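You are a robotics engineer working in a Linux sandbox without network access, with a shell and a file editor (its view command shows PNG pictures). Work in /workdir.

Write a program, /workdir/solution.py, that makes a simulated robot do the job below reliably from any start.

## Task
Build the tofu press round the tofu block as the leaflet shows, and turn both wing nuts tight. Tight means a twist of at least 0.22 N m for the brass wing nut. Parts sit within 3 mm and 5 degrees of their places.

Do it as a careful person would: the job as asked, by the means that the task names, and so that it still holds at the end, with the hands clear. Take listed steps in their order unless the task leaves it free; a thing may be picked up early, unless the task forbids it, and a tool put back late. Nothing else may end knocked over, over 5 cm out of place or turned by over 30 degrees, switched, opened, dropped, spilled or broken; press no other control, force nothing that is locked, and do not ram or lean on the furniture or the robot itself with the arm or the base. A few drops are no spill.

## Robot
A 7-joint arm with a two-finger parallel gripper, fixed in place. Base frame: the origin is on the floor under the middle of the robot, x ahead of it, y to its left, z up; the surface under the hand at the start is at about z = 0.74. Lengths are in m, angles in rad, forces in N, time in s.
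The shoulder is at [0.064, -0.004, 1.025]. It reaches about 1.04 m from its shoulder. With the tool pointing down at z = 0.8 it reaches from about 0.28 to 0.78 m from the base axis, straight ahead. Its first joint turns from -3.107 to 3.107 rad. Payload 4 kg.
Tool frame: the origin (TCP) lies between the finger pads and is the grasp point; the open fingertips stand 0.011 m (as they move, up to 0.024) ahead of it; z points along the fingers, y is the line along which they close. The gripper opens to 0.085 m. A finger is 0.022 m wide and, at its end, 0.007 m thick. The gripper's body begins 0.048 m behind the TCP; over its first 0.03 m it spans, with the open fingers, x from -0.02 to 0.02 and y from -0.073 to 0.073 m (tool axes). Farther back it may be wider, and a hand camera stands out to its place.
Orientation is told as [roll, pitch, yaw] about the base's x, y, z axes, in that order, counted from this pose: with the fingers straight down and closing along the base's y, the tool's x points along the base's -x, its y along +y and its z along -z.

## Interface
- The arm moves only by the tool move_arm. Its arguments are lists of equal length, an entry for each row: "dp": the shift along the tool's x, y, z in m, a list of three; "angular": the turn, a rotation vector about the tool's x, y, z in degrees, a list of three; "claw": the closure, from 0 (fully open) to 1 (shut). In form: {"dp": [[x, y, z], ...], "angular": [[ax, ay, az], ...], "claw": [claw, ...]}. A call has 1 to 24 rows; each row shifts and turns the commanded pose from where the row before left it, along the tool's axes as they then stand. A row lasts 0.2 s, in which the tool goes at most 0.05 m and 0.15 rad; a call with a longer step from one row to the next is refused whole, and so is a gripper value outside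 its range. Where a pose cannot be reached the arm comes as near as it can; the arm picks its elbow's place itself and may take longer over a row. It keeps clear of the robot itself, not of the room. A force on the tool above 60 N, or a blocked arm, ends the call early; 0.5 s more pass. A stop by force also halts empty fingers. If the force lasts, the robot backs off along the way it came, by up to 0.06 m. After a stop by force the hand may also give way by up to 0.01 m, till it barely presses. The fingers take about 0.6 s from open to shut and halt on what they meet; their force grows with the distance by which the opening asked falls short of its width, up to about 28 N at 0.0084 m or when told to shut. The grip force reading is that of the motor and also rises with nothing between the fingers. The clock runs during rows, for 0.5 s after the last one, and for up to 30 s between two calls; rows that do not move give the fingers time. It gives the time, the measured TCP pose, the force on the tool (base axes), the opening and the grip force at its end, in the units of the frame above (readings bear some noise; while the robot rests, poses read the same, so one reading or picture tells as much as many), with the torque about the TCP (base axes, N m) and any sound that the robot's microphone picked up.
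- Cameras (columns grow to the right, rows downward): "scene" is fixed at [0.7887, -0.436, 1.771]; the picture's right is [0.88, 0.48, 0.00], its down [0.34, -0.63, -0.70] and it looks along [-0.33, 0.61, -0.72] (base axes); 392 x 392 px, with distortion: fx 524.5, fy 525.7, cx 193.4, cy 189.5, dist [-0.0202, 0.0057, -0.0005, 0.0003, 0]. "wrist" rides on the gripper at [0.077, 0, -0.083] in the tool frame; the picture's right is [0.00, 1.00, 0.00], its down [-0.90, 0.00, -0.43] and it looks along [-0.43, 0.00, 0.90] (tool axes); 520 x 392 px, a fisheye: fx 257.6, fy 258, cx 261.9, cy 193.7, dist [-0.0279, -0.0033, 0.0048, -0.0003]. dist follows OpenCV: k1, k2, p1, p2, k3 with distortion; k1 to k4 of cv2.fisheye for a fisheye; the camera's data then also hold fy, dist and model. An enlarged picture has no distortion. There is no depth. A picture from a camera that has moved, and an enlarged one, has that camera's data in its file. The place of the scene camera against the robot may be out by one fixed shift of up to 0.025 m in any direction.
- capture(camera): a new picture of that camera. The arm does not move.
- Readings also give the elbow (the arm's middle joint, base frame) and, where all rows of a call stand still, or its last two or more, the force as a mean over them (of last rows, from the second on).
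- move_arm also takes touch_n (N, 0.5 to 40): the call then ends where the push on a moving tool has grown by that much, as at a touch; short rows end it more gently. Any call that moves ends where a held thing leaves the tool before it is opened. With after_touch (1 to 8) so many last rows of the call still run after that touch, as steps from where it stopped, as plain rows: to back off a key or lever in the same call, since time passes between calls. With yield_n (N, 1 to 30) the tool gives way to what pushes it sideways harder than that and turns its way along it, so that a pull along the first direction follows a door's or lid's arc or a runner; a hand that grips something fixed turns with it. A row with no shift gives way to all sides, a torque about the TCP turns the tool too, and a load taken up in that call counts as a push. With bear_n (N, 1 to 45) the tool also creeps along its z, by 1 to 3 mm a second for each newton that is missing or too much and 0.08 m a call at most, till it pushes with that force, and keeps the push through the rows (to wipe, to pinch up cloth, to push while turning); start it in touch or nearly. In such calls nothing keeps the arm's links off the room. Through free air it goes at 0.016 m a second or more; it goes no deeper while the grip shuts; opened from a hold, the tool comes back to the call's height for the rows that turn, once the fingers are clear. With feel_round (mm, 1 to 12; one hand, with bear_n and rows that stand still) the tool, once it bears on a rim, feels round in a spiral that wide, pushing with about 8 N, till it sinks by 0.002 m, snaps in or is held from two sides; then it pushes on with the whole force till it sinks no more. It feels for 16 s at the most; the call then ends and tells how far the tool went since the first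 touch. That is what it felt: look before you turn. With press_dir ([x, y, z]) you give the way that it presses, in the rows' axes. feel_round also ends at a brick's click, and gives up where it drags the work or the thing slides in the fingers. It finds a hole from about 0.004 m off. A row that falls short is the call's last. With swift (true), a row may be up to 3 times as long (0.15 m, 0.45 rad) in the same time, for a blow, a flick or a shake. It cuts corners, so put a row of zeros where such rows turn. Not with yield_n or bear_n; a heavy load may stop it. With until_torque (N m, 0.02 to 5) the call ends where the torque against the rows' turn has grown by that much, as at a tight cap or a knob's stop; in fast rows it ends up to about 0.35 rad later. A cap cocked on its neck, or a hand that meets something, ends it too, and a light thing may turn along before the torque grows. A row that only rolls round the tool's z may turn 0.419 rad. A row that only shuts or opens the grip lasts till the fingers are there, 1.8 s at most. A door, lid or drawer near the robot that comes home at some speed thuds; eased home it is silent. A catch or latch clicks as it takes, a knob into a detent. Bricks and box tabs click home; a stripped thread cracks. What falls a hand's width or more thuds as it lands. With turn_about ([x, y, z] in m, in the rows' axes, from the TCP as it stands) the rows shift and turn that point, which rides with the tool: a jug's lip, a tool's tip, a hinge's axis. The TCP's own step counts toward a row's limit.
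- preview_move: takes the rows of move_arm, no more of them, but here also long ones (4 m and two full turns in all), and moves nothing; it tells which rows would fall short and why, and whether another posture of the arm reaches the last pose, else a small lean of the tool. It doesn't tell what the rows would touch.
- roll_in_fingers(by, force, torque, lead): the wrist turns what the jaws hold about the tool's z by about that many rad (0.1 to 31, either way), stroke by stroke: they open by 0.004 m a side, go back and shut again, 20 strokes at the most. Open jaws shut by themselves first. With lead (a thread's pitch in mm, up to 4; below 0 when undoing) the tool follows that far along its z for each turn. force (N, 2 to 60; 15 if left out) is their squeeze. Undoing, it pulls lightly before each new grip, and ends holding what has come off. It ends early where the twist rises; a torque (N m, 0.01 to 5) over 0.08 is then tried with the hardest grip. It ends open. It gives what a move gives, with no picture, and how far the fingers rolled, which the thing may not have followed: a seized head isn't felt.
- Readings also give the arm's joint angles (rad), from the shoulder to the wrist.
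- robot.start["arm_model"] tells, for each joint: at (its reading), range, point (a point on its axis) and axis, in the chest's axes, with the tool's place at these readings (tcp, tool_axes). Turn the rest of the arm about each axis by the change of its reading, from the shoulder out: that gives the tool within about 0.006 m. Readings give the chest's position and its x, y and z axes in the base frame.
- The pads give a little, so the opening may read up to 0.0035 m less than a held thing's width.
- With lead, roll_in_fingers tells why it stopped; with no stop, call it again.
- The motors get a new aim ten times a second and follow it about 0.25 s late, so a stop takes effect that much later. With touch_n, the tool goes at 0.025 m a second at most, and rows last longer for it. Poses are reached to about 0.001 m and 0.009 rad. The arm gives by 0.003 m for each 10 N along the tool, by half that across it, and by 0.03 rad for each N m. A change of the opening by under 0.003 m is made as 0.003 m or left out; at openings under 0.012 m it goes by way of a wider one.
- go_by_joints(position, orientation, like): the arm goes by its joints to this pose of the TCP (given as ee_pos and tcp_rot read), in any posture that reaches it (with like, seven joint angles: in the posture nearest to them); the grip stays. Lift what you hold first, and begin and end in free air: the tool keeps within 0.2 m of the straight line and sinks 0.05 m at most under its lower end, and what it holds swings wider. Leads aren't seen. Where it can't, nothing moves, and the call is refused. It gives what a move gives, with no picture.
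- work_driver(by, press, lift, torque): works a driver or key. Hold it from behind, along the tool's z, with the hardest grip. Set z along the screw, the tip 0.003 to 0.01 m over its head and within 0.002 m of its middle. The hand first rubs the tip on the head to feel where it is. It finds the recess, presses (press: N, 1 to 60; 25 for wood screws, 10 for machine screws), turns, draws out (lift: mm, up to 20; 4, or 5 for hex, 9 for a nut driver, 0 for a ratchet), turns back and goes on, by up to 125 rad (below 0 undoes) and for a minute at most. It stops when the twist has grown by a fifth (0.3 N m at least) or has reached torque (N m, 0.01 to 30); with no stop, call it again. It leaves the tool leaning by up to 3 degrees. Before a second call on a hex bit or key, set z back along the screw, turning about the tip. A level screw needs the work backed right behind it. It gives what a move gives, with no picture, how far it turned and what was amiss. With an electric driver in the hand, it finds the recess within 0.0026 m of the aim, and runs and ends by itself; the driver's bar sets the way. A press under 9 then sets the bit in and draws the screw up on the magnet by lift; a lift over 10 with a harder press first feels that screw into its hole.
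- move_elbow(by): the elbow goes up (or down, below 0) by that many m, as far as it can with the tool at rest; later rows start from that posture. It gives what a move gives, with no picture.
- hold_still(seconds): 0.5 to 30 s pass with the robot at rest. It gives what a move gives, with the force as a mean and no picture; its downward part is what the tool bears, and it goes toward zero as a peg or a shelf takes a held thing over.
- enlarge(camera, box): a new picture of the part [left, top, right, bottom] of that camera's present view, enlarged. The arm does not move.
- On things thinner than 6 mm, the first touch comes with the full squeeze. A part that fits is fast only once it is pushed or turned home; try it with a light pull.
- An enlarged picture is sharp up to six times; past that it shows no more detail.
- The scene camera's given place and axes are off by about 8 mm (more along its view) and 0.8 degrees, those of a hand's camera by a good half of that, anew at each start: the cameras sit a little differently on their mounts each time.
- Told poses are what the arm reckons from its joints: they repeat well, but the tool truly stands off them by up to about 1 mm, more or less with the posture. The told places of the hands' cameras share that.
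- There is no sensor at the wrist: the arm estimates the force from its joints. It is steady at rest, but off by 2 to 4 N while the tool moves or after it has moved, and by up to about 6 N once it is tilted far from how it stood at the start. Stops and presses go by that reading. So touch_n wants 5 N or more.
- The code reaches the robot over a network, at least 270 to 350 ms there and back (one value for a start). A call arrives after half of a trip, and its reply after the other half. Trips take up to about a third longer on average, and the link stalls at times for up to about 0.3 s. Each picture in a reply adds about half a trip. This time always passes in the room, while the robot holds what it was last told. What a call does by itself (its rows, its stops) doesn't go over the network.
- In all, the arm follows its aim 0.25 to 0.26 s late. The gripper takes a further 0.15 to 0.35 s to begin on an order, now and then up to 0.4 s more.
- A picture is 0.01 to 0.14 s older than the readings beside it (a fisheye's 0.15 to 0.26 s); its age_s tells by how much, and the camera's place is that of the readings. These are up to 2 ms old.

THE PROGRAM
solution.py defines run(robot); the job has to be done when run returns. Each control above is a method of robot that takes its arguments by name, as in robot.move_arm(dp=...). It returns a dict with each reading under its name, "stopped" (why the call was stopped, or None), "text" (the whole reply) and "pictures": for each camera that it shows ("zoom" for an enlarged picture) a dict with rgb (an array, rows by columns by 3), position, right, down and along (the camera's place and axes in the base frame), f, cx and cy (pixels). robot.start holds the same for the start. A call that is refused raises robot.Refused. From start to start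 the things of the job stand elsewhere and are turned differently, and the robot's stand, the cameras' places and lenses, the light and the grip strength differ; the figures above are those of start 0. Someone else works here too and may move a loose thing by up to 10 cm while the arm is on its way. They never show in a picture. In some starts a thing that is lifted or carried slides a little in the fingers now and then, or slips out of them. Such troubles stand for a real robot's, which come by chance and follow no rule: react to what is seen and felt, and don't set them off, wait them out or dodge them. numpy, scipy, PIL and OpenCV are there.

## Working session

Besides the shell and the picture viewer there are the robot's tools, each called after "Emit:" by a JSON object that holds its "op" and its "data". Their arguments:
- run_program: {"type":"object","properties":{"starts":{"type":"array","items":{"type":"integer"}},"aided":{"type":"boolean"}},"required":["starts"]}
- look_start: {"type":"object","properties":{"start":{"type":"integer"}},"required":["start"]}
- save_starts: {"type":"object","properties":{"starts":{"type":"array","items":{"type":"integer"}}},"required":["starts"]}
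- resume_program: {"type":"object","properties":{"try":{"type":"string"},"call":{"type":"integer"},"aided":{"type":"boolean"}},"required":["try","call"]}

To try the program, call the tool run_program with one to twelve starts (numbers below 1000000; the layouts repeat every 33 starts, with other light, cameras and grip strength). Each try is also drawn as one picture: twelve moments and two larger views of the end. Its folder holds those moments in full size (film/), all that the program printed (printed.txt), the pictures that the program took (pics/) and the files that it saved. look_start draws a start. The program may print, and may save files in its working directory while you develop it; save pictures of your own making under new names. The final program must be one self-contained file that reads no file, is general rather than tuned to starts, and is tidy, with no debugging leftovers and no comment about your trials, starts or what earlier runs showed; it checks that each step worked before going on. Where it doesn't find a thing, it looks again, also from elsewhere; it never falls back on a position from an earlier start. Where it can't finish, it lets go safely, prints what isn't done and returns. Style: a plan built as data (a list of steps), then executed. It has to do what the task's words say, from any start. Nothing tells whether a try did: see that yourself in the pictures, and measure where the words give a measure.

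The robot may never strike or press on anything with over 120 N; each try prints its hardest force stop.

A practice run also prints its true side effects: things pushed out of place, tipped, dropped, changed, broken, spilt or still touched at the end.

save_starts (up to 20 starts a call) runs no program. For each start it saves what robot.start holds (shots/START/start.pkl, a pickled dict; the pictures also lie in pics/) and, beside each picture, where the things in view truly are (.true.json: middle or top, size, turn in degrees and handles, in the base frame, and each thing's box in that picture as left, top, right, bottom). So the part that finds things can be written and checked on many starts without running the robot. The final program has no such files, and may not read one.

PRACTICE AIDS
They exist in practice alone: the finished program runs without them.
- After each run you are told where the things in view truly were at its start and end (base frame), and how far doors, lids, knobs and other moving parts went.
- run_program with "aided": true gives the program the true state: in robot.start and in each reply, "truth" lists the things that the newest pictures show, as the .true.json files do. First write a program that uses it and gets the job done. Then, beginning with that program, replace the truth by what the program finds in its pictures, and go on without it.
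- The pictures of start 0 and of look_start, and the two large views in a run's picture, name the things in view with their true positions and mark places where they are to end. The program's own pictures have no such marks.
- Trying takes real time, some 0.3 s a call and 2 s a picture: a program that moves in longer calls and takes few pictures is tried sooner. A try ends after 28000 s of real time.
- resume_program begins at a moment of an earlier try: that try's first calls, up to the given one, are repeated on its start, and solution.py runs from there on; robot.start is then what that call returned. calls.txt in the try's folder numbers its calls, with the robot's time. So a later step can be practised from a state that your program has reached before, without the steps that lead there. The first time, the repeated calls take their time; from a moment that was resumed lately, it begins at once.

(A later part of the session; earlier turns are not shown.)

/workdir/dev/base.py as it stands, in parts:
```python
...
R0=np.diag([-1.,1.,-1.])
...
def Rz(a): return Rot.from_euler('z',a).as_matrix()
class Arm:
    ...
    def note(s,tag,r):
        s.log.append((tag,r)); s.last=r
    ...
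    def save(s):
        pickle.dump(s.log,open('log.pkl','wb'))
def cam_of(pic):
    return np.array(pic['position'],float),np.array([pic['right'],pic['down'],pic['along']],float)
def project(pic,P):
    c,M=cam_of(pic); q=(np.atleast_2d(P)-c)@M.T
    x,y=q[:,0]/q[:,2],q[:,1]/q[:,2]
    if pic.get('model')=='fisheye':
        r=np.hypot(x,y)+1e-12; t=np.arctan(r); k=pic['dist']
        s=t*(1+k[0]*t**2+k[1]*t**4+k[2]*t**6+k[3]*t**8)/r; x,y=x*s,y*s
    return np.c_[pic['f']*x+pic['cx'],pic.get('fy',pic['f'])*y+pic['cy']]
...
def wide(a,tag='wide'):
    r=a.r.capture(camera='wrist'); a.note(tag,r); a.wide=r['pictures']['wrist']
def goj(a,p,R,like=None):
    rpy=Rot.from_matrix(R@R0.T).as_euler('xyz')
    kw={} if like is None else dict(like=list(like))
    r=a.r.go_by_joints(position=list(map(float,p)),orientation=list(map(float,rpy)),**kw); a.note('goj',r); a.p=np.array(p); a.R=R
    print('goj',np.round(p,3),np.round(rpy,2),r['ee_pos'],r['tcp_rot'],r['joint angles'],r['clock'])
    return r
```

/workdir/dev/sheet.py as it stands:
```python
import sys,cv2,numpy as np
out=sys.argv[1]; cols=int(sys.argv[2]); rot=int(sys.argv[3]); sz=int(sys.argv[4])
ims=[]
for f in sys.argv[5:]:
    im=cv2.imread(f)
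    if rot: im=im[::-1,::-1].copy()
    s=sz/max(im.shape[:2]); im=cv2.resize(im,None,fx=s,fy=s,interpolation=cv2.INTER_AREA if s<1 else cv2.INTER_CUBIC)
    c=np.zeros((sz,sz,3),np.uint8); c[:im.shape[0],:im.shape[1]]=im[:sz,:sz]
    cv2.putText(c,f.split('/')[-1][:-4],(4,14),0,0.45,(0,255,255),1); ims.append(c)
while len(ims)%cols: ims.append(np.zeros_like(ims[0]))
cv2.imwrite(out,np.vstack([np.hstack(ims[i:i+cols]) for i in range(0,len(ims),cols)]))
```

View /workdir/out/a.png

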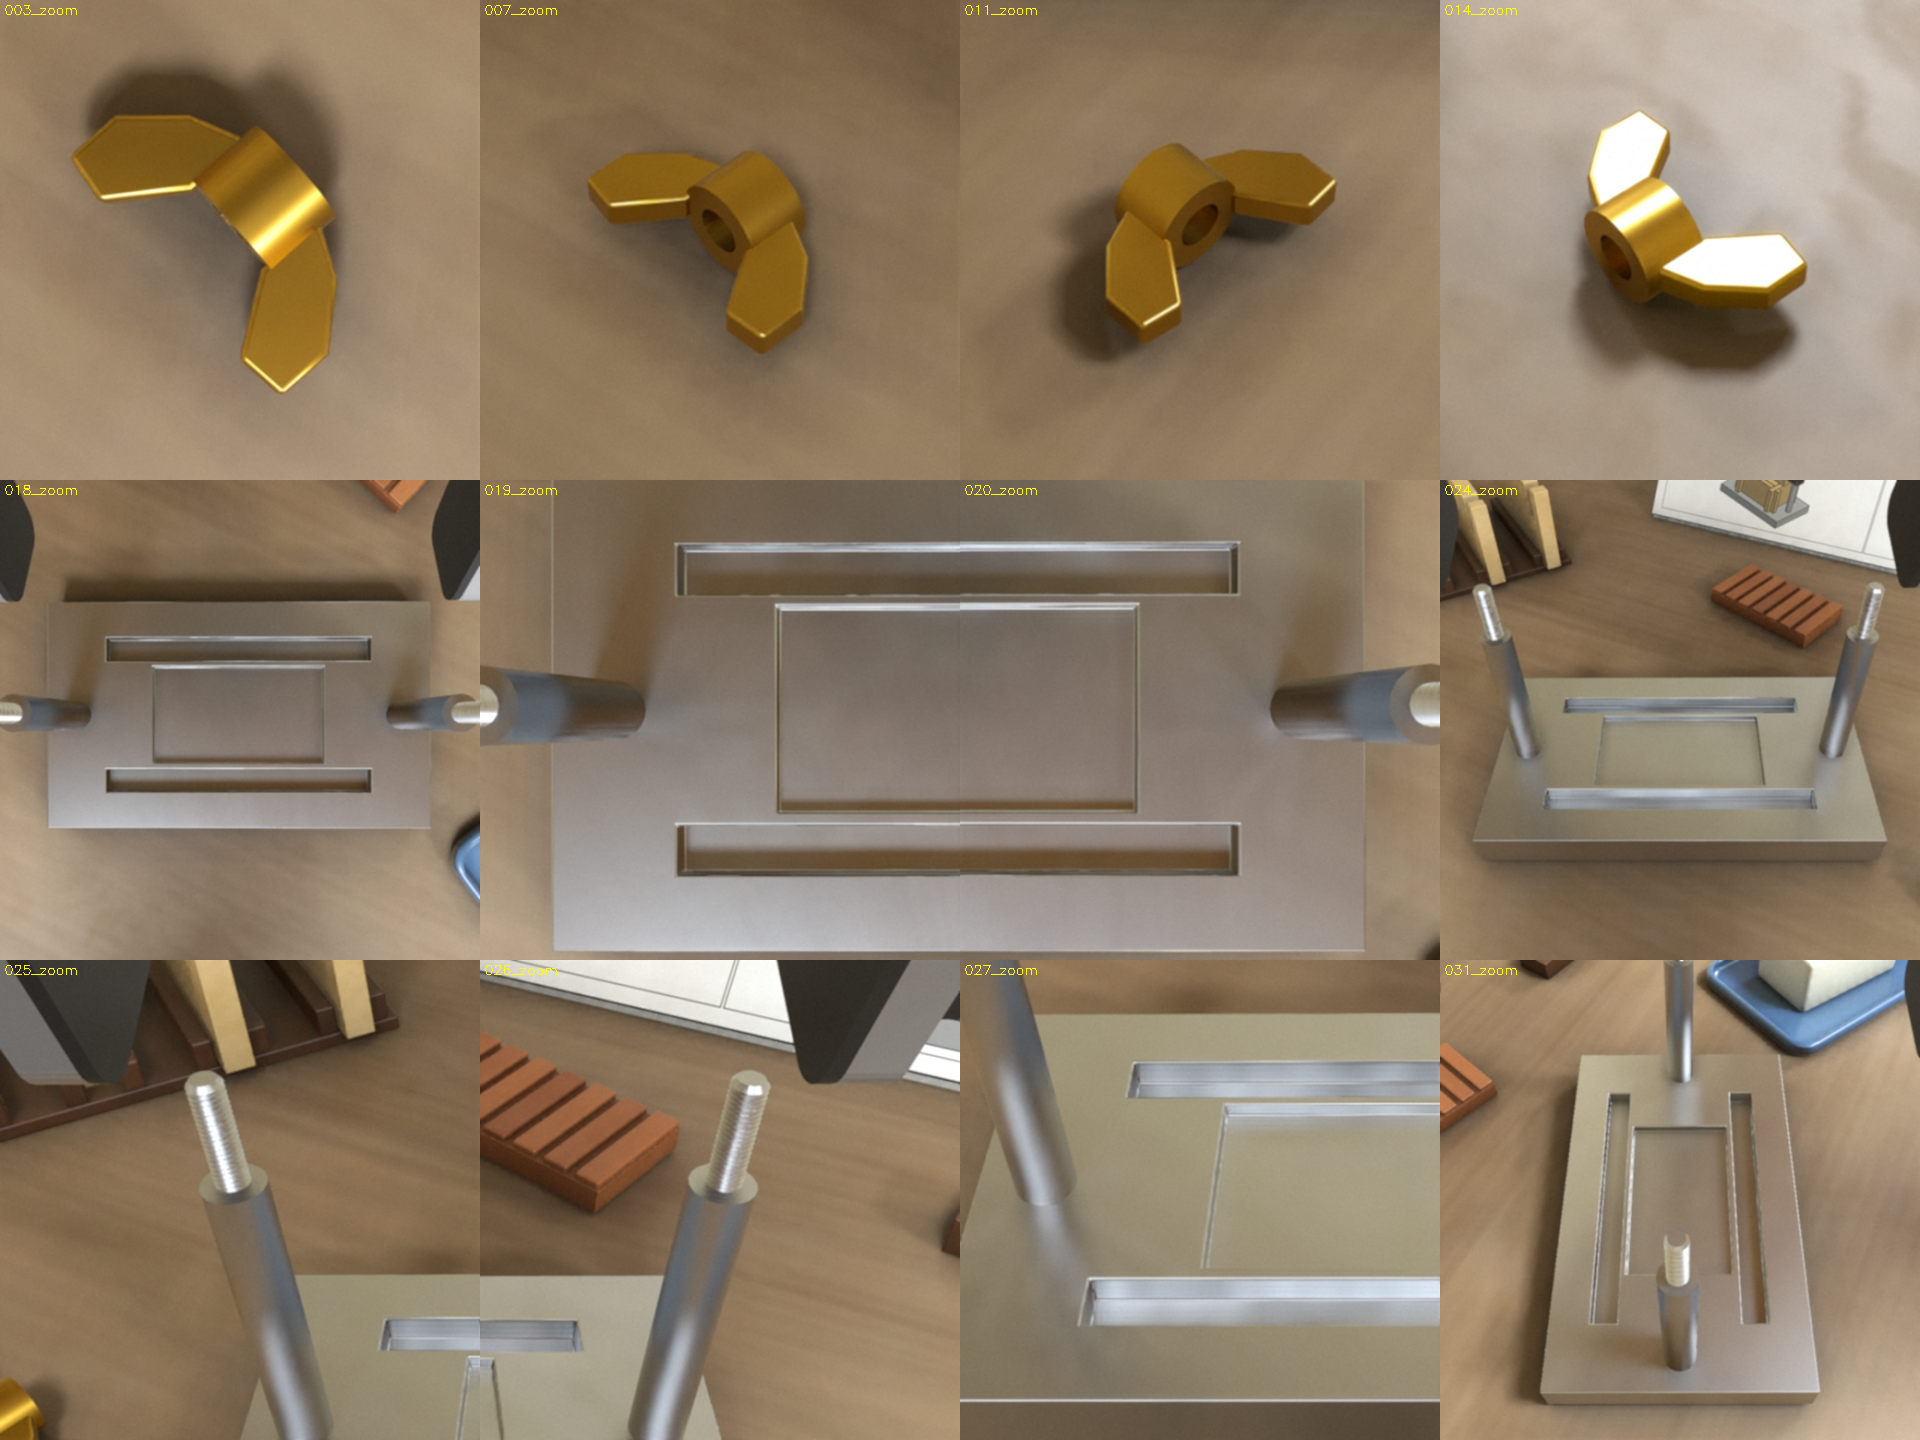

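View /workdir/out/b.png

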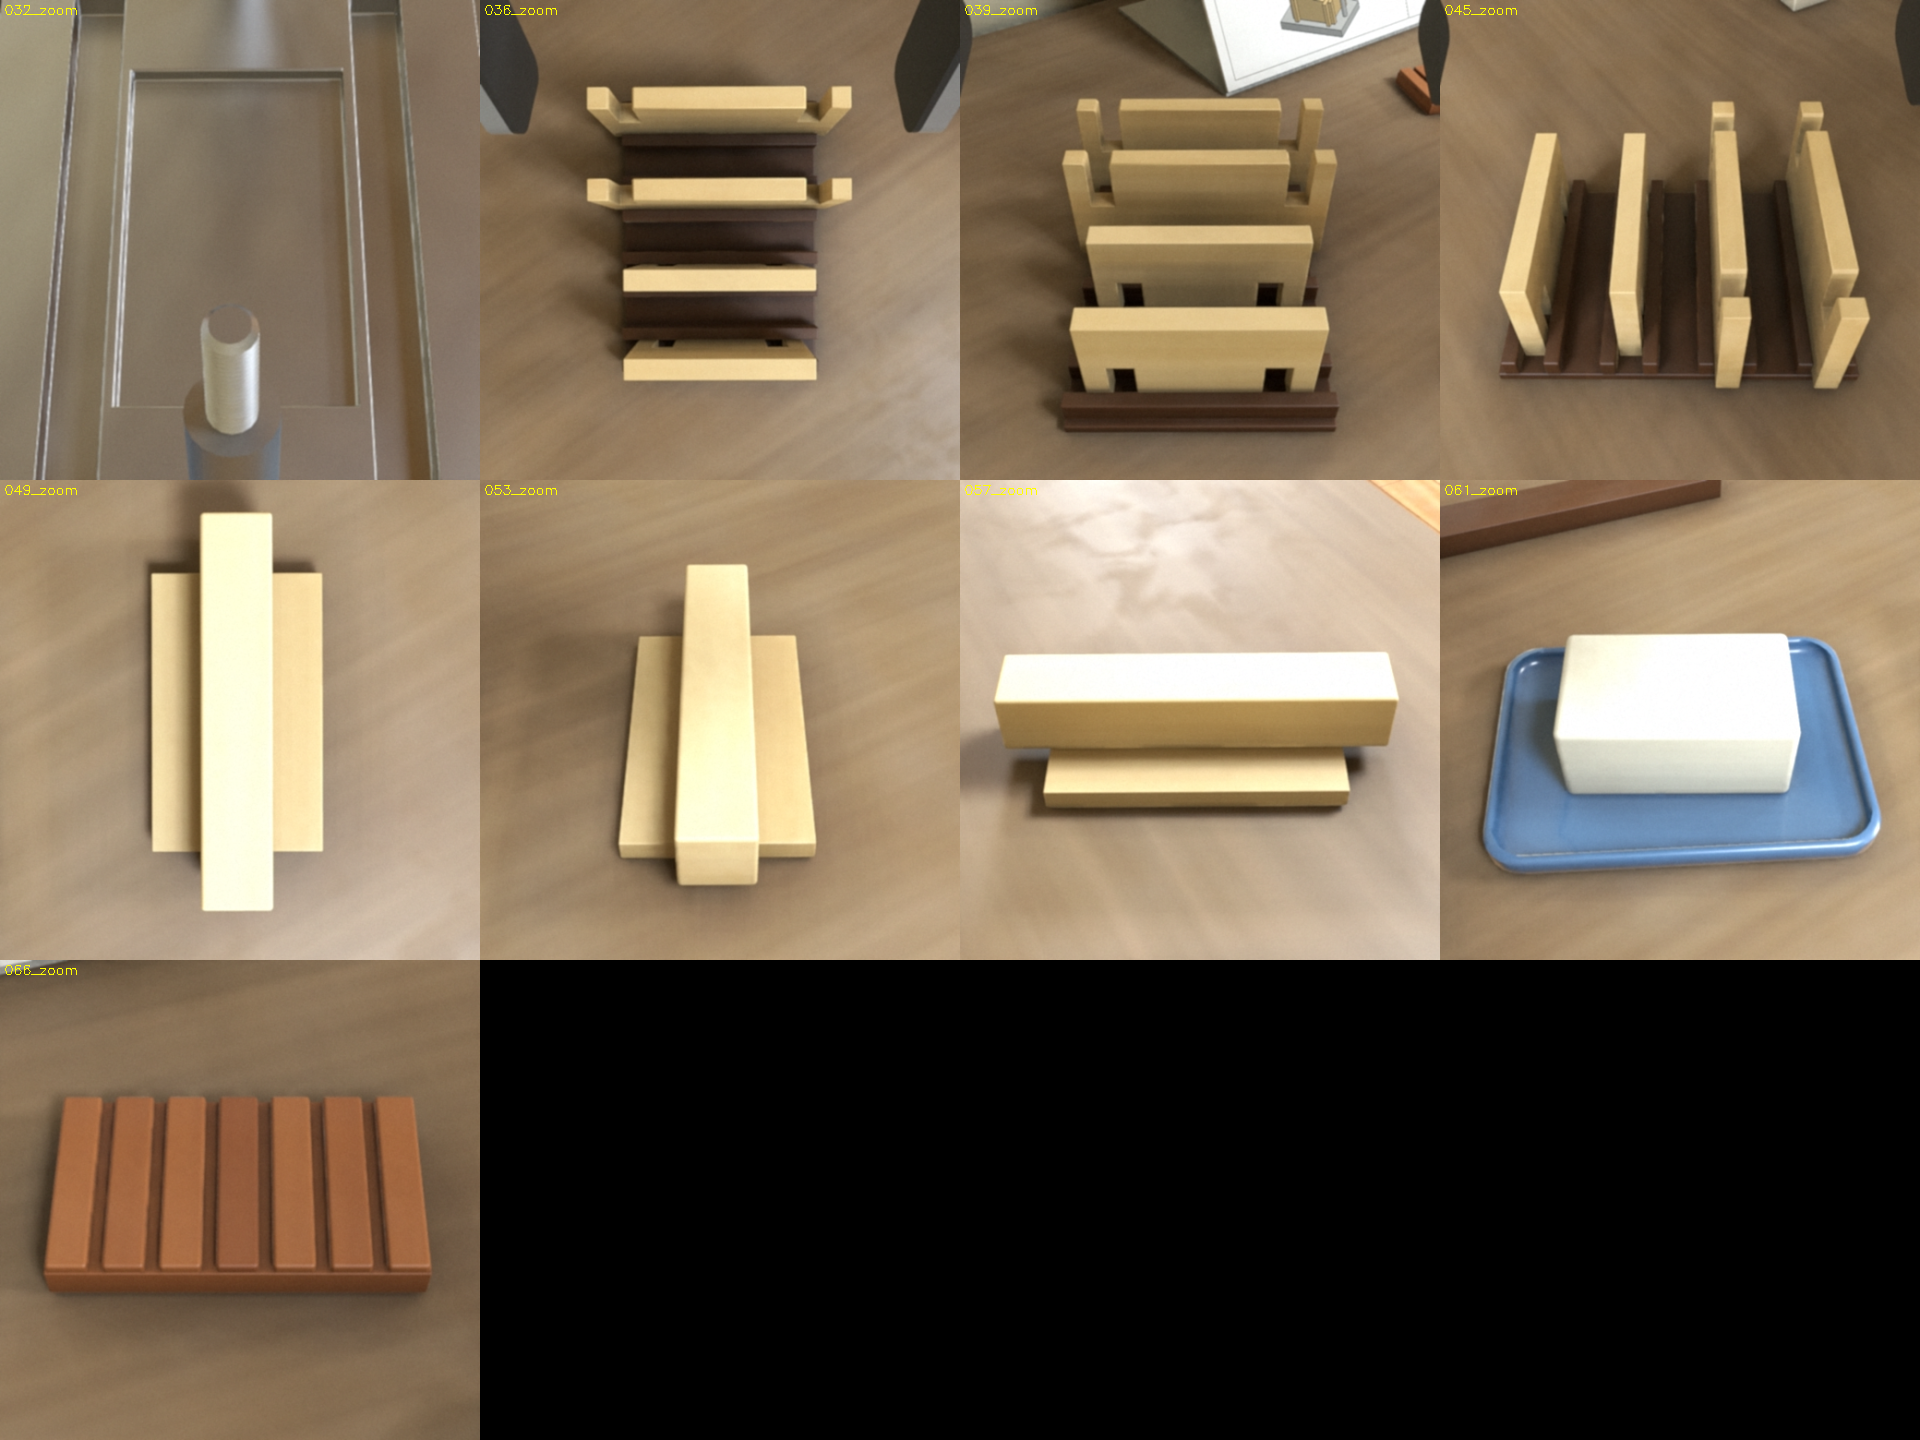

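```bash
cd /workdir; cat > dev/meas.py <<'E'
import pickle,numpy as np,cv2,sys
from scipy.spatial.transform import Rotation as Rot
from scipy.optimize import least_squares
from scipy.ndimage import map_coordinates, gaussian_filter
L=pickle.load(open('runs/006_start2/log.pkl','rb'))
Z=[(t,r['pictures']['zoom']) for t,r in L if 'zoom' in r.get('pictures',{})]
def cam(p,he):
    M=np.array([p['right'],p['down'],p['along']]); c=np.array(p['position'])+M.T@he[:3]
    return c,Rot.from_rotvec(he[3:]).as_matrix().T@M
def proj(p,he,P):
    c,M=cam(p,he); q=(P-c)@M.T
    return np.c_[p['f']*q[:,0]/q[:,2]+p['cx'],p['f']*q[:,1]/q[:,2]+p['cy']]
def W(pose,P):
    return P@Rot.from_euler('z',pose[3]).as_matrix().T+pose[:3]
def rect(p,he,pose,o,u,v,ru,rv,s=0.0002,grid=0.01):
    a=np.arange(ru[0],ru[1],s); b=np.arange(rv[1],rv[0],-s); A,B=np.meshgrid(a,b)
    P=np.array(o)+A.reshape(-1,1)*np.array(u)+B.reshape(-1,1)*np.array(v)
    uv=proj(p,he,W(pose,P)).astype(np.float32).reshape(*A.shape,2)
    im=cv2.remap(p['rgb'][:,:,::-1].copy(),uv[...,0],uv[...,1],cv2.INTER_CUBIC)
    if grid:
        for x in np.arange(np.ceil(ru[0]/grid),ru[1]/grid):
            i=int(round((x*grid-ru[0])/s)); im[::4,min(i,im.shape[1]-1)]=(0,0,255); cv2.putText(im,'%d'%round(x*grid*1000),(i+2,12),0,0.4,(0,255,255))
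        for y in np.arange(np.ceil(rv[0]/grid),rv[1]/grid):
            i=int(round((rv[1]-y*grid)/s)); im[min(i,im.shape[0]-1),::4]=(0,0,255); cv2.putText(im,'%d'%round(y*grid*1000),(2,i-2),0,0.4,(0,255,255))
    return im
def rectloop(x0,x1,y0,y1,z): return [((x0,y0,z),(x1,y0,z)),((x1,y0,z),(x1,y1,z)),((x1,y1,z),(x0,y1,z)),((x0,y1,z),(x0,y0,z))]
def samples(segs,n=14):
    S=np.array(segs,float); t=np.linspace(0.08,0.92,n)[None,:,None]
    P=S[:,:1]*(1-t)+S[:,1:]*t; T=np.repeat(S[:,1:]-S[:,:1],n,1); T/=np.linalg.norm(T,axis=2,keepdims=True)
    return P.reshape(-1,3),T.reshape(-1,3)
def search(p,uv,n,rng):
    im=gaussian_filter(p['rgb'].astype(float),(0.7,0.7,0)); s=np.arange(-rng-1,rng+1.01,0.25); t=np.c_[-n[:,1],n[:,0]]
    k=np.arange(-4,5,2)
    Q=uv[:,None,None]+s[None,:,None,None]*n[:,None,None]+k[None,None,:,None]*t[:,None,None]
    V=np.stack([map_coordinates(im[...,c],[Q[...,1],Q[...,0]],order=1,mode='nearest').mean(2) for c in range(3)],-1)
    g=np.linalg.norm(V[:,8:]-V[:,:-8],axis=2); ss=s[4:-4]
    i=np.argmax(g*np.exp(-0.5*(ss/rng)**2),1); ok=(uv>8).all(1)&(uv<511).all(1)&(g[np.arange(len(i)),i]>6)
    return ss[i],ok
if __name__=='__main__':
    names=['h','gl','gy0','gy1','rl','rw']
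    def bedsegs(d):
        h,gl,gy0,gy1,rl,rw=d
        return rectloop(-.105,.105,-.062,.062,h)+rectloop(-gl,gl,gy0,gy1,h)+rectloop(-gl,gl,-gy1,-gy0,h)+rectloop(-rl,rl,-rw,rw,h)
    def racksegs(d):
        s=[]
        for y,l,z in ((.075,.047,.074),(.025,.047,.074),(-.025,.054,.066),(-.075,.054,.066)): s+=rectloop(-l,l,y-.006,y+.006,z)
        return s
    objs={'bed':(bedsegs,[0.417,0.099,np.radians(116)]),'rack':(racksegs,[0.5495,0.399,np.radians(-124)]),
      'lid':(lambda d:rectloop(-.061,.061,-.011,.011,.03),[0.357,-0.296,np.radians(-29)]),
      'drain':(lambda d:rectloop(-.046,.046,-.026,.026,.014),[0.601,0.104,np.radians(-107)]),
      'tofu':(lambda d:rectloop(-.044,.044,-.026,.026,.045),[0.411,-0.133,np.radians(-120)])}
    keys=list(objs)
    x=np.r_[np.zeros(6),[.016,.073,.029,.043,.047,.027],np.concatenate([objs[k][1] for k in keys])]
    def pts(x,k):
        i=12+3*keys.index(k); P,T=samples(objs[k][0](x[6:12])); pose=np.r_[x[i:i+2],0.74,x[i+2]]
        return W(pose,P),W(pose,P+T*1e-3)
    for rng in (0.007,0.005,0.003,0.002,0.0012,0.0008,0.0008):
        C=[]
        for t,p in Z:
            if t not in objs or p['f']>1400: continue
            P,P2=pts(x,t); uv=proj(p,x[:6],P); d=proj(p,x[:6],P2)-uv; d/=np.linalg.norm(d,axis=1,keepdims=True); n=np.c_[-d[:,1],d[:,0]]
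            sc=p['f']/np.linalg.norm(P.mean(0)-p['position'])
            s,ok=search(p,uv,n,int(np.ceil(rng*sc))); C.append((t,p,uv+s[:,None]*n,n,ok,sc))
        def res(x): return np.concatenate([(((proj(p,x[:6],pts(x,t)[0])-q)*n).sum(1)/sc*1000)[ok] for t,p,q,n,ok,sc in C])
        x=least_squares(res,x,loss='cauchy',f_scale=rng*200,x_scale=1e-3).x
        print(np.round(x[:12]*1000,2),np.median(abs(res(x))))
    print(np.round(x[12:].reshape(-1,3)*[1,1,57.296],4))
    for t,p,q,n,ok,sc in C: print(t,round(np.median(abs((((proj(p,x[:6],pts(x,t)[0])-q)*n).sum(1)/sc*1000)[ok])),2),end='; ')
    np.save('out/x.npy',x)
E
python3 dev/meas.py
```

```text
[-2.95 -2.24  6.42 -2.89 10.67 -7.22 21.65 72.45 28.46 41.64 47.04 27.86] 0.25343336163909147
[-2.94 -2.39  6.49 -3.4  10.7  -6.76 21.94 72.43 28.64 41.7  46.98 28.37] 0.21708153267715896
[-2.75 -2.55  6.49 -3.83 10.28 -4.92 22.03 72.44 28.63 41.67 46.96 28.5 ] 0.1748195241082105
[-2.64 -2.79  6.48 -4.52 10.17 -3.39 22.15 72.45 28.6  41.57 46.95 28.53] 0.14398182845740362
[-2.52 -3.04  6.5  -5.27 10.02 -2.39 22.29 72.43 28.57 41.51 46.91 28.54] 0.12807891009681913
[-2.88 -3.36  6.42 -6.2  11.3  -3.32 22.39 72.43 28.6  41.47 46.9  28.57] 0.12275784962220346
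[-3.02 -3.49  6.43 -6.6  11.87 -3.42 22.44 72.43 28.58 41.42 46.88 28.58] 0.11737763037986955
[[ 4.161000e-01  9.910000e-02  1.163571e+02]
 [ 5.491000e-01  3.993000e-01 -1.237004e+02]
 [ 3.570000e-01 -2.960000e-01 -2.851980e+01]
 [ 6.001000e-01  1.052000e-01 -1.070109e+02]
 [ 4.097000e-01 -1.313000e-01 -1.198154e+02]]
bed 0.15; bed 0.09; bed 0.06; bed 0.15; bed 0.13; bed 0.23; bed 0.15; rack 0.12; rack 0.11; rack 0.11; lid 0.01; lid 0.15; lid 0.21; tofu 0.1; drain 0.07; 
```

```bash
cd /workdir; cat > dev/m2.py <<'E'
import sys; sys.path.insert(0,'dev')
from meas import *
x=np.load('out/x.npy'); he=x[:6]; pose=lambda i:np.r_[x[12+3*i:14+3*i],0.74,x[14+3*i]]
print([(i,t) for i,(t,p) in enumerate(Z)])
X,Y,Zz=np.eye(3)
def pad(ims,axis):
    if axis==1:
        h=max(i.shape[0] for i in ims); return np.hstack([np.pad(i,((0,h-i.shape[0]),(0,6),(0,0))) for i in ims])
    w=max(i.shape[1] for i in ims); return np.vstack([np.pad(i,((0,6),(0,w-i.shape[1]),(0,0))) for i in ims])
a=rect(Z[5][1],he,pose(0),[0,0,x[6]],X,Y,(0.0,.11),(-.065,.065),s=0.00018)
b=rect(Z[8][1],he,pose(0),[0,0,0],X,Zz,(0.07,.11),(0.08,.14),s=0.0001,grid=0.005)
c=rect(Z[7][1],he,pose(0),[0,0,0],X,Zz,(0.06,.12),(0.0,.14),s=0.0002)
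c2=rect(Z[7][1],he,pose(0),[0,0.062,0],X,Zz,(0.06,.12),(-0.01,.04),s=0.0002,grid=0.005)
d=rect(Z[14][1],he,pose(1),[0,0.019,0],X,Zz,(-.08,.08),(0.02,.08),s=0.0002)
e=rect(Z[14][1],he,pose(1),[0,-0.081,0],X,Zz,(-.08,.08),(0.0,.08),s=0.0002)
f=rect(Z[18][1],he,pose(2),[0,0.0285,0],X,Zz,(0,.07),(-0.01,.04),s=0.00012,grid=0.005)
cv2.imwrite('out/a.png',pad([pad([a,b,c,c2],1),pad([pad([d,e],0),f],1)],0))
E
python3 dev/m2.py
```

```text
[(0, 'nut'), (1, 'nut'), (2, 'nut'), (3, 'nut'), (4, 'bed'), (5, 'bed'), (6, 'bed'), (7, 'bed'), (8, 'bed'), (9, 'bed'), (10, 'bed'), (11, 'bed'), (12, 'bed'), (13, 'rack'), (14, 'rack'), (15, 'rack'), (16, 'lid'), (17, 'lid'), (18, 'lid'), (19, 'tofu'), (20, 'drain')]
```

View /workdir/out/a.png

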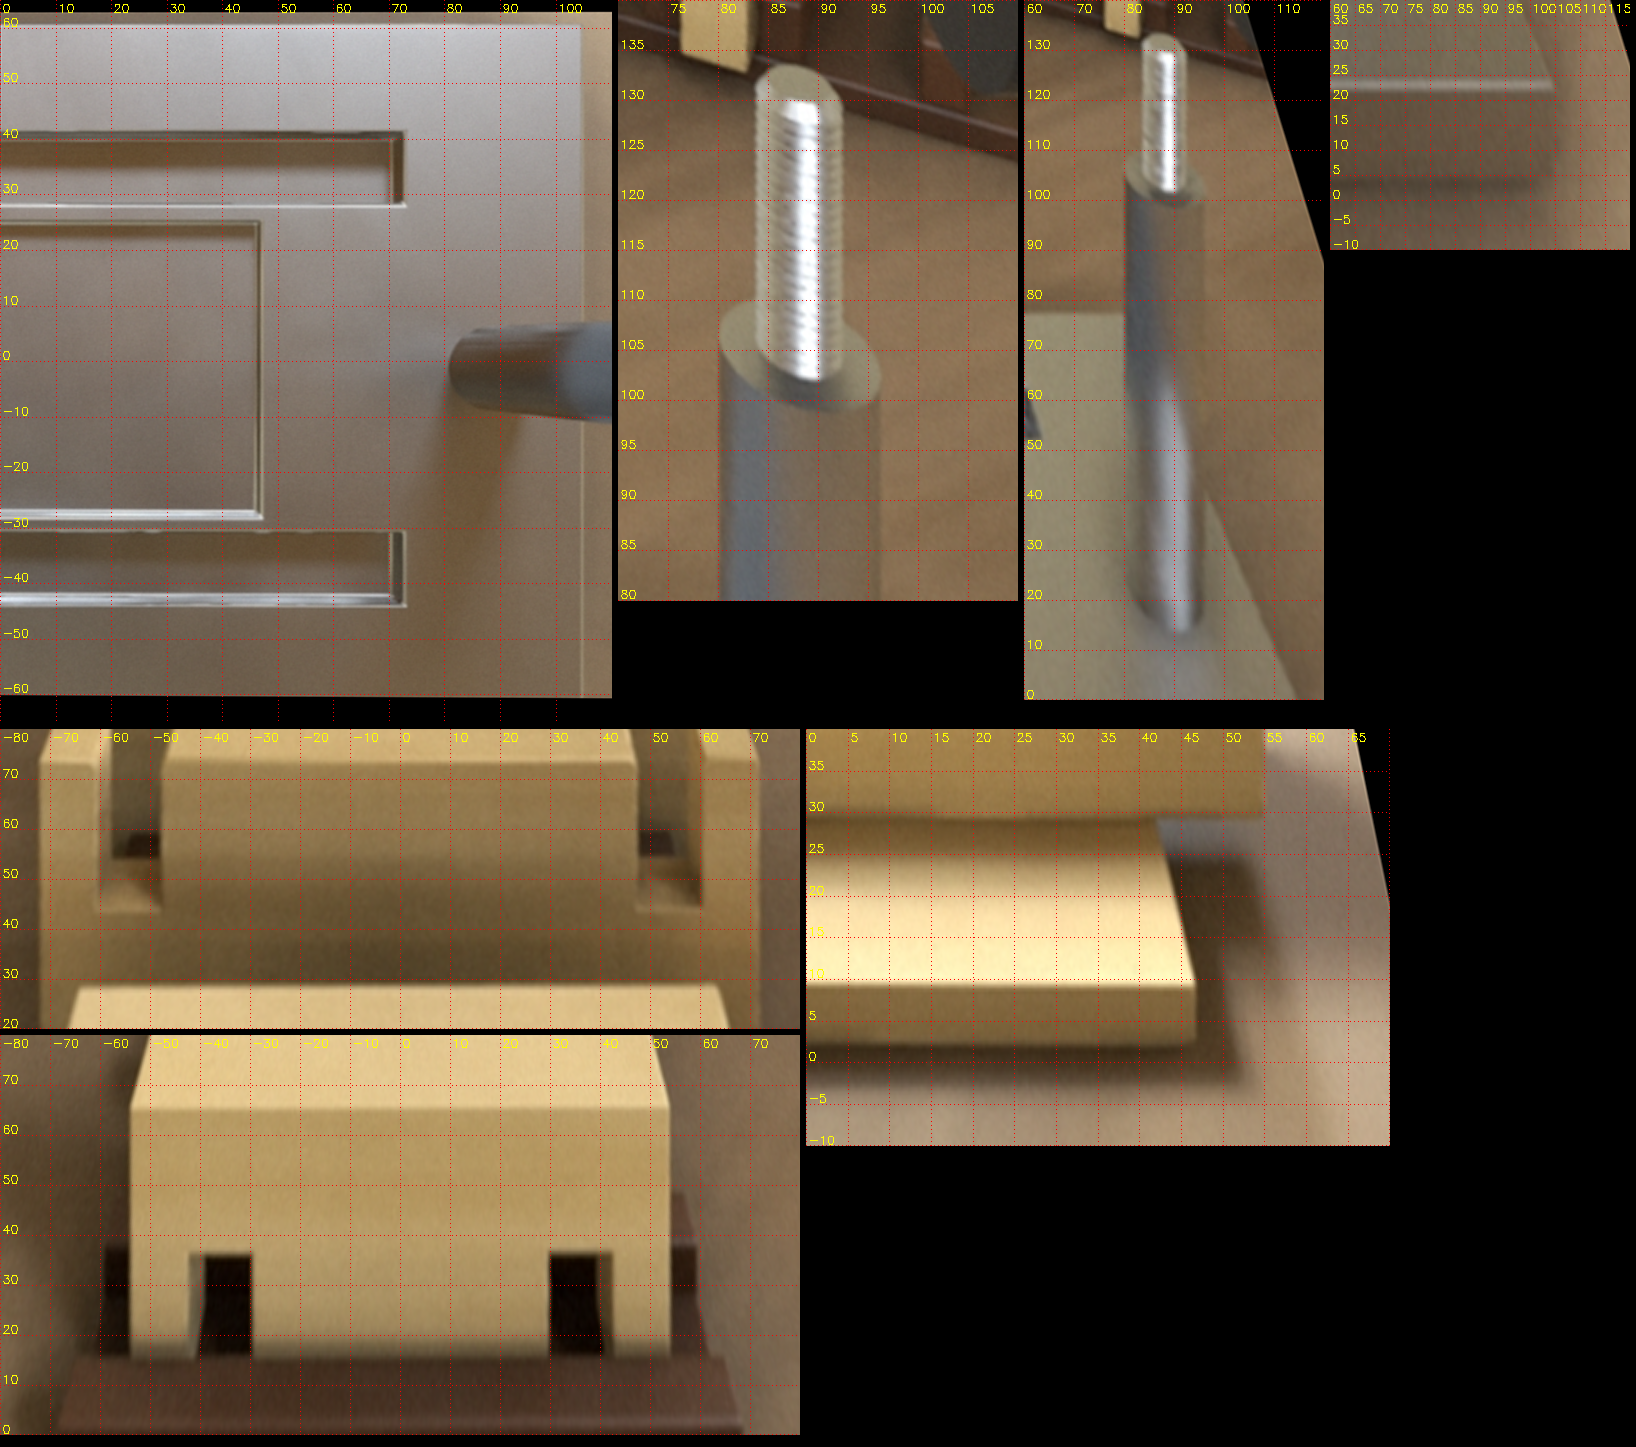

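```bash
cd /workdir; cat dev/base.py > solution.py; cat >> solution.py <<'E'
def run(robot):
    a=Arm(robot)
    sc=robot.start['pictures']['scene']
    def show(tag,r): print(tag,r['ee_pos'],r['tcp_rot'],'F',r['wrist_force'],'T',r['wrist_torque'],r['opening'],r['gripper_force'],r['clock'],r['stopped'])
    def mv(dp=(0,0,0),ang=(0,0,0),claw=0,n=1,**kw):
        r=robot.move_arm(dp=[list(dp)]*n,angular=[list(ang)]*n,claw=[claw]*n,**kw); show(f'{dp} {ang} {claw}',r); return r
    az=np.arctan2(sc['along'][1],sc['along'][0])
    p=np.array([0.42,-0.05,0.95]); R=Rz(az-np.pi)@R0
    r=goj(a,p,R); print(r['text'])
    for i in range(3): mv()
    for i in range(4): mv((0.0003,0,0))
    for i in range(4): mv((-0.0003,0,0))
    for i in range(3): mv((0,0.0005,0))
    for i in range(3): mv((0,0,0.0005))
    for i in range(3): mv(ang=(0,0,0.1))
    for i in range(3): mv(ang=(0,0.2,0))
    mv((0,0,0.04)); mv(); mv((0,0,-0.04)); mv(); mv((0.04,0,0)); mv(); mv((-0.04,0,0)); mv()
    mv(ang=(0,0,20),n=3); mv(); mv(ang=(0,0,-20),n=3); mv()
    def side(tag):
        uv=project(sc,p+[0,0,0.06])[0]
        r=robot.enlarge(camera='scene',box=[int(uv[0]-55),int(uv[1]-55),int(uv[0]+55),int(uv[1]+55)]); a.note(tag,r)
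    for c in (0,0.2,0.39,0.41,0.5,0.67,0.86,0.9,1.0,0.86):
        mv(claw=c)
        if c in (0,0.39,0.67,0.86): wide(a,'w%.2f'%c)
        if c in (0,0.86): side('s%.2f'%c)
    mv(ang=(0,0,22.5),n=4,claw=0.86); side('s90')
    mv(ang=(0,0,22.5),n=4,claw=0.86); side('s180')
    r=robot.enlarge(camera='wrist',box=[0,0,520,392]); a.note('full',r); print(r['text'],{k:v for k,v in r['pictures']['zoom'].items() if k in('f','cx','cy')})
    r=robot.preview_move(dp=[[0,0,0.1]],angular=[[0,0,0]],claw=[0]); print(r)
    a.save()
E
```

```text
(no output)
```

Emit:
{"op": "run_program", "data": {"starts": [7], "aided": true}}

```text
start 7: the program ran to its end; ended at 69 s after 60 calls; force stops 0; side effects: none; picture: runs/007_start7/film.png
truly, at the start (base frame, m): steel press bed middle [0.556, 0.208, 0.805], turned 140.0 degrees; slatted drain board middle [0.75, -0.112, 0.747], turned -73.0 degrees; firm tofu block middle [0.462, -0.091, 0.765], turned -108.0 degrees; long side board middle [0.654, 0.456, 0.78], turned -79.0 degrees; long side board middle [0.703, 0.465, 0.78], turned -79.0 degrees; short end board middle [0.555, 0.437, 0.776], turned -79.0 degrees; short end board middle [0.604, 0.446, 0.776], turned -79.0 degrees; press lid middle [0.661, -0.234, 0.755], turned 90.0 degrees; dark cross bar middle [0.732, 0.216, 0.747], turned 90.0 degrees; brass wing nut middle [0.583, 0.045, 0.749], turned 35.0 degrees; brass wing nut middle [0.452, 0.556, 0.749], turned 165.0 degrees
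truly, at the end (base frame, m): steel press bed middle [0.556, 0.208, 0.805], turned 140.0 degrees; slatted drain board middle [0.75, -0.112, 0.747], turned -73.0 degrees; firm tofu block middle [0.462, -0.091, 0.765], turned -108.0 degrees; long side board middle [0.654, 0.456, 0.78], turned -79.0 degrees; long side board middle [0.703, 0.465, 0.78], turned -79.0 degrees; short end board middle [0.555, 0.437, 0.776], turned -79.0 degrees; short end board middle [0.604, 0.446, 0.776], turned -79.0 degrees; press lid middle [0.661, -0.234, 0.755], turned 90.0 degrees; dark cross bar middle [0.732, 0.216, 0.747], turned 90.0 degrees; brass wing nut middle [0.583, 0.045, 0.749], turned 35.0 degrees; brass wing nut middle [0.452, 0.556, 0.749], turned 165.0 degrees; blue tofu dish middle [0.462, -0.091, 0.745], turned -105.0 degrees
e
(0, 0, 0) (0, 0, 0) 1.0 [0.4214, -0.0507, 0.9486] [-0.002, 0.009, -2.216] F [-0.5, -0.3, 0.1] T [0.1, 0.02, 0.0] 0.0 26.4 59.6 None
(0, 0, 0) (0, 0, 0) 0.86 [0.4214, -0.0507, 0.9486] [-0.002, 0.009, -2.216] F [-0.4, -0.2, 0.2] T [0.07, 0.04, 0.01] 0.0121 0.1 61.1 None
(0, 0, 0) (0, 0, 22.5) 0.86 [0.4215, -0.051, 0.9489] [-0.01, 0.002, 2.493] F [-0.9, 1.2, -1.1] T [-0.08, 0.05, -0.02] 0.0121 0.0 64.3 None
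(0, 0, 0) (0, 0, 22.5) 0.86 [0.4213, -0.0506, 0.9482] [0.002, -0.007, 0.922] F [-0.5, -0.1, -0.1] T [0.12, 0.08, -0.13] 0.0121 0.1 67.0 None
0.47 times; it has an f, cx and cy of its own {'f': 121.2, 'cx': 259.8, 'cy': 259.8}
{'stopped': None, 'text': 'every row is in reach', 'every row is in reach': '', 'truth': [{'name': 'steel press bed', 'centre': [0.556, 0.208, 0.805], 'size': [0.21, 0.124, 0.131], 'yaw': 140.0, 'tilt': 0, 'foot_top_z': [0.74, 0.871]}, {'name': 'slatted drain board', 'centre': [0.75, -0.112, 0.747], 'size': [0.092, 0.052, 0.014], 'yaw': -73.0, 'tilt': 0, 'foot_top_z': [0.74, 0.754]}, {'name': 'firm tofu block', 'centre': [0.462, -0.091, 0.765], 'size': [0.088, 0.052, 0.04], 'yaw': -108.0, 'tilt': 0, 'foot_top_z': [0.745, 0.785]}, {'name': 'long side board', 'centre': [0.654, 0.456, 0.78], 'size': [0.144, 0.012, 0.068], 'yaw': -79.0, 'tilt': 0, 'foot_top_z': [0.746, 0.814]}, {'name': 'long side board', 'centre': [0.703, 0.465, 0.78], 'size': [0.144, 0.012, 0.068], 'yaw': -79.0, 'tilt': 0, 'foot_top_z': [0.746, 0.814]}, {'name': 'short end board', 'centre': [0.555, 0.437, 0.776], 'size': [0.108, 0.012, 0.06], 'yaw': -79.0, 'tilt': 0, 'foot_top_z': [0.746, 0.806]}, {'name': 'short end board', 'centre': [0.604, 0.446, 0.776], 'size': [0.108, 0.012, 0.06], 'yaw': -79.0, 'tilt': 0, 'foot_top_z': [0.746, 0.806]}, {'name': 'press lid', 'centre': [0.661, -0.234, 0.755], 'size': [0.122, 0.057, 0.03], 'yaw': 90.0, 'tilt': 0, 'foot_top_z': [0.74, 0.77]}, {'name': 'dark cross bar', 'centre': [0.732, 0.216, 0.747], 'size': [0.208, 0.028, 0.014], 'yaw': 90.0, 'tilt': 0, 'foot_top_z': [0.74, 0.754]}, {'name': 'brass wing nut', 'centre': [0.583, 0.045, 0.749], 'size': [0.046, 0.018, 0.024], 'yaw': 35.0, 'tilt': 90, 'foot_top_z': [0.74, 0.758]}, {'name': 'brass wing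 nut', 'centre': [0.452, 0.556, 0.749], 'size': [0.046, 0.018, 0.024], 'yaw': 165.0, 'tilt': 90, 'foot_top_z': [0.74, 0.758]}, {'name': 'blue tofu dish', 'centre': [0.462, -0.091, 0.745], 'size': [0.15, 0.11, 0.011], 'yaw': -105.0, 'tilt': 0, 'foot_top_z': [0.74, 0.751]}], 'pictures': {}}
```

```bash
cd /workdir; D=$(ls -d runs/*start7 | tail -1); cut -c1-170 $D/printed.txt | sed -n 14,60p; python3 dev/sheet.py out/a.png 4 0 480 $(ls $D/pics/*.png | tail -n +3)
```

```text
(0, 0, 0) (0, 0, 0) 0 [0.4198, -0.0501, 0.9502] [-0.002, 0.0, -2.211] F [0.2, 0.0, 1.3] T [0.05, 0.14, -0.05] 0.0851 0.0 7.1 None
(0, 0, 0) (0, 0, 0) 0 [0.4198, -0.0501, 0.9502] [-0.002, 0.0, -2.211] F [0.1, 0.0, 1.2] T [0.05, 0.14, -0.05] 0.0851 0.1 8.2 None
(0.0003, 0, 0) (0, 0, 0) 0 [0.4198, -0.0501, 0.9502] [-0.002, 0.0, -2.211] F [0.2, 0.1, 1.3] T [0.02, 0.12, -0.05] 0.0851 0.1 9.2 None
(0.0003, 0, 0) (0, 0, 0) 0 [0.4204, -0.049, 0.9503] [-0.002, 0.0, -2.211] F [0.4, -0.3, 0.9] T [0.06, 0.16, -0.08] 0.0851 0.1 10.3 None
(0.0003, 0, 0) (0, 0, 0) 0 [0.4203, -0.0492, 0.9502] [-0.002, 0.0, -2.211] F [0.5, -0.4, 0.8] T [0.06, 0.14, -0.08] 0.0851 0.1 11.4 None
(0.0003, 0, 0) (0, 0, 0) 0 [0.4203, -0.0492, 0.9502] [-0.002, 0.0, -2.211] F [0.4, -0.3, 0.9] T [0.07, 0.11, -0.08] 0.0851 0.0 12.5 None
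(-0.0003, 0, 0) (0, 0, 0) 0 [0.4203, -0.0492, 0.9502] [-0.002, 0.0, -2.211] F [0.4, -0.3, 0.9] T [0.06, 0.15, -0.06] 0.0851 0.1 13.6 None
(-0.0003, 0, 0) (0, 0, 0) 0 [0.4203, -0.0492, 0.9502] [-0.002, 0.0, -2.211] F [0.3, -0.4, 1.0] T [0.07, 0.12, -0.04] 0.0851 0.0 14.6 None
(-0.0003, 0, 0) (0, 0, 0) 0 [0.4197, -0.0499, 0.95] [-0.002, 0.0, -2.211] F [0.9, 0.1, 0.9] T [0.05, 0.27, -0.05] 0.0851 0.0 15.7 None
(-0.0003, 0, 0) (0, 0, 0) 0 [0.4198, -0.0499, 0.9501] [-0.002, 0.0, -2.211] F [0.9, 0.3, 0.8] T [0.02, 0.27, -0.05] 0.0851 0.1 16.8 None
(0, 0.0005, 0) (0, 0, 0) 0 [0.4206, -0.0507, 0.9504] [-0.002, 0.0, -2.211] F [0.4, 0.5, 0.6] T [-0.02, 0.22, -0.06] 0.0851 0.0 17.8 None
(0, 0.0005, 0) (0, 0, 0) 0 [0.4205, -0.0506, 0.9503] [-0.002, 0.0, -2.211] F [0.6, 0.6, 0.7] T [-0.01, 0.26, -0.05] 0.0851 0.1 18.9 None
(0, 0.0005, 0) (0, 0, 0) 0 [0.4215, -0.0511, 0.9503] [-0.002, 0.0, -2.211] F [0.7, 0.5, 0.4] T [-0.05, 0.26, -0.05] 0.0851 0.2 20.0 None
(0, 0, 0.0005) (0, 0, 0) 0 [0.4215, -0.0512, 0.9491] [-0.002, 0.0, -2.211] F [0.9, 0.4, -0.2] T [-0.02, 0.25, -0.01] 0.0851 0.1 21.1 None
(0, 0, 0.0005) (0, 0, 0) 0 [0.4215, -0.0512, 0.9492] [-0.002, 0.0, -2.211] F [0.9, 0.3, -0.1] T [-0.03, 0.24, -0.04] 0.0851 0.0 22.1 None
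(0, 0, 0.0005) (0, 0, 0) 0 [0.4213, -0.0511, 0.9481] [-0.002, 0.0, -2.211] F [0.5, 0.3, -0.1] T [0.0, 0.15, -0.04] 0.0851 0.1 23.2 None
(0, 0, 0) (0, 0, 0.1) 0 [0.4214, -0.0511, 0.9483] [-0.002, 0.0, -2.211] F [0.5, 0.4, -0.1] T [-0.03, 0.15, -0.05] 0.0851 0.0 24.2 None
(0, 0, 0) (0, 0, 0.1) 0 [0.4214, -0.0511, 0.9482] [-0.002, 0.0, -2.211] F [0.5, 0.5, -0.1] T [-0.04, 0.16, -0.04] 0.0851 0.0 25.3 None
(0, 0, 0) (0, 0, 0.1) 0 [0.4214, -0.0511, 0.9483] [-0.002, 0.0, -2.22] F [0.1, 0.4, 0.6] T [-0.01, 0.15, -0.05] 0.0851 0.1 26.4 None
(0, 0, 0) (0, 0.2, 0) 0 [0.4214, -0.0511, 0.9482] [-0.002, 0.0, -2.22] F [0.2, 0.4, 0.5] T [-0.03, 0.15, -0.02] 0.0851 0.1 27.5 None
(0, 0, 0) (0, 0.2, 0) 0 [0.4212, -0.0513, 0.9482] [-0.002, 0.008, -2.22] F [0.0, 0.1, 0.5] T [0.03, 0.17, -0.02] 0.0851 0.0 28.5 None
(0, 0, 0) (0, 0.2, 0) 0 [0.4213, -0.0512, 0.9483] [-0.002, 0.008, -2.22] F [-0.1, 0.1, 0.5] T [0.02, 0.14, -0.06] 0.0851 0.1 29.6 None
(0, 0, 0.04) (0, 0, 0) 0 [0.4213, -0.0509, 0.9086] [-0.002, 0.008, -2.222] F [0.3, 0.9, 0.0] T [-0.06, 0.1, 0.0] 0.0851 0.1 30.6 None
(0, 0, 0) (0, 0, 0) 0 [0.4212, -0.0509, 0.9083] [-0.002, 0.008, -2.22] F [0.3, 1.0, 0.0] T [-0.05, 0.11, -0.02] 0.0851 0.1 31.7 None
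(0, 0, -0.04) (0, 0, 0) 0 [0.4208, -0.0506, 0.949] [0.0, 0.01, -2.22] F [0.2, 0.6, 0.2] T [0.05, 0.05, -0.02] 0.0851 0.0 32.8 None
(0, 0, 0) (0, 0, 0) 0 [0.4209, -0.0507, 0.9485] [-0.002, 0.008, -2.22] F [0.2, 0.6, 0.2] T [0.05, 0.07, 0.0] 0.0851 0.0 33.8 None
(0.04, 0, 0) (0, 0, 0) 0 [0.4454, -0.0189, 0.949] [-0.002, 0.006, -2.22] F [-0.8, 1.1, 0.1] T [-0.09, 0.05, -0.04] 0.0851 0.0 34.9 None
(0, 0, 0) (0, 0, 0) 0 [0.4453, -0.0189, 0.9491] [-0.002, 0.009, -2.22] F [-0.7, 0.9, -0.1] T [-0.07, 0.07, -0.1] 0.0851 0.1 36.0 None
(-0.04, 0, 0) (0, 0, 0) 0 [0.4206, -0.0506, 0.9485] [-0.002, 0.012, -2.22] F [0.5, -0.5, -1.8] T [0.27, 0.2, -0.02] 0.0851 0.0 37.0 None
(0, 0, 0) (0, 0, 0) 0 [0.4208, -0.0505, 0.9483] [-0.002, 0.009, -2.22] F [0.7, -0.2, -1.9] T [0.23, 0.22, -0.04] 0.0851 0.0 38.1 None
(0, 0, 0) (0, 0, 20) 0 [0.4216, -0.0508, 0.9487] [-0.011, 0.011, 3.016] F [0.2, 0.9, -1.8] T [-0.12, 0.22, -0.05] 0.0851 0.0 39.7 None
(0, 0, 0) (0, 0, 0) 0 [0.4214, -0.0512, 0.9485] [-0.01, 0.009, 3.022] F [0.3, 0.9, -1.4] T [-0.12, 0.26, -0.05] 0.0851 0.1 40.7 None
(0, 0, 0) (0, 0, -20) 0 [0.4212, -0.051, 0.9487] [0.0, 0.009, -2.211] F [-0.8, -0.6, 0.6] T [0.16, -0.01, 0.01] 0.0851 0.2 42.3 None
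(0, 0, 0) (0, 0, 0) 0 [0.4214, -0.0507, 0.9486] [-0.002, 0.009, -2.216] F [-0.4, -0.3, 0.3] T [0.1, 0.04, 0.02] 0.0851 0.1 43.4 None
(0, 0, 0) (0, 0, 0) 0 [0.4214, -0.0507, 0.9486] [-0.002, 0.009, -2.216] F [-0.4, -0.3, 0.1] T [0.11, 0.05, 0.01] 0.0851 0.0 44.5 None
(0, 0, 0) (0, 0, 0) 0.2 [0.4214, -0.0507, 0.9486] [-0.002, 0.009, -2.216] F [-0.4, -0.3, 0.1] T [0.1, 0.03, 0.01] 0.0684 0.1 47.0 None
(0, 0, 0) (0, 0, 0) 0.39 [0.4214, -0.0507, 0.9486] [-0.002, 0.009, -2.216] F [-0.4, -0.4, 0.1] T [0.09, 0.04, 0.03] 0.0524 0.1 48.5 None
(0, 0, 0) (0, 0, 0) 0.41 [0.4214, -0.0507, 0.9486] [-0.002, 0.009, -2.216] F [-0.5, -0.2, 0.3] T [0.1, 0.05, 0.02] 0.0491 0.0 50.6 None
(0, 0, 0) (0, 0, 0) 0.5 [0.4214, -0.0507, 0.9486] [-0.002, 0.009, -2.216] F [-0.5, -0.3, 0.2] T [0.08, 0.05, 0.01] 0.0425 0.1 52.0 None
(0, 0, 0) (0, 0, 0) 0.67 [0.4214, -0.0507, 0.9486] [-0.002, 0.009, -2.216] F [-0.5, -0.3, 0.2] T [0.08, 0.02, 0.02] 0.0284 0.0 53.5 None
(0, 0, 0) (0, 0, 0) 0.86 [0.4214, -0.0507, 0.9486] [-0.002, 0.009, -2.216] F [-0.5, -0.3, 0.1] T [0.1, 0.01, 0.0] 0.0124 0.0 55.5 None
(0, 0, 0) (0, 0, 0) 0.9 [0.4214, -0.0507, 0.9486] [-0.002, 0.009, -2.216] F [-0.5, -0.2, 0.1] T [0.07, 0.02, 0.03] 0.0088 0.1 58.1 None
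(0, 0, 0) (0, 0, 0) 1.0 [0.4214, -0.0507, 0.9486] [-0.002, 0.009, -2.216] F [-0.5, -0.3, 0.1] T [0.1, 0.02, 0.0] 0.0 26.4 59.6 None
(0, 0, 0) (0, 0, 0) 0.86 [0.4214, -0.0507, 0.9486] [-0.002, 0.009, -2.216] F [-0.4, -0.2, 0.2] T [0.07, 0.04, 0.01] 0.0121 0.1 61.1 None
(0, 0, 0) (0, 0, 22.5) 0.86 [0.4215, -0.051, 0.9489] [-0.01, 0.002, 2.493] F [-0.9, 1.2, -1.1] T [-0.08, 0.05, -0.02] 0.0121 0.0 64.3 None
(0, 0, 0) (0, 0, 22.5) 0.86 [0.4213, -0.0506, 0.9482] [0.002, -0.007, 0.922] F [-0.5, -0.1, -0.1] T [0.12, 0.08, -0.13] 0.0121 0.1 67.0 None
0.47 times; it has an f, cx and cy of its own {'f': 121.2, 'cx': 259.8, 'cy': 259.8}
```

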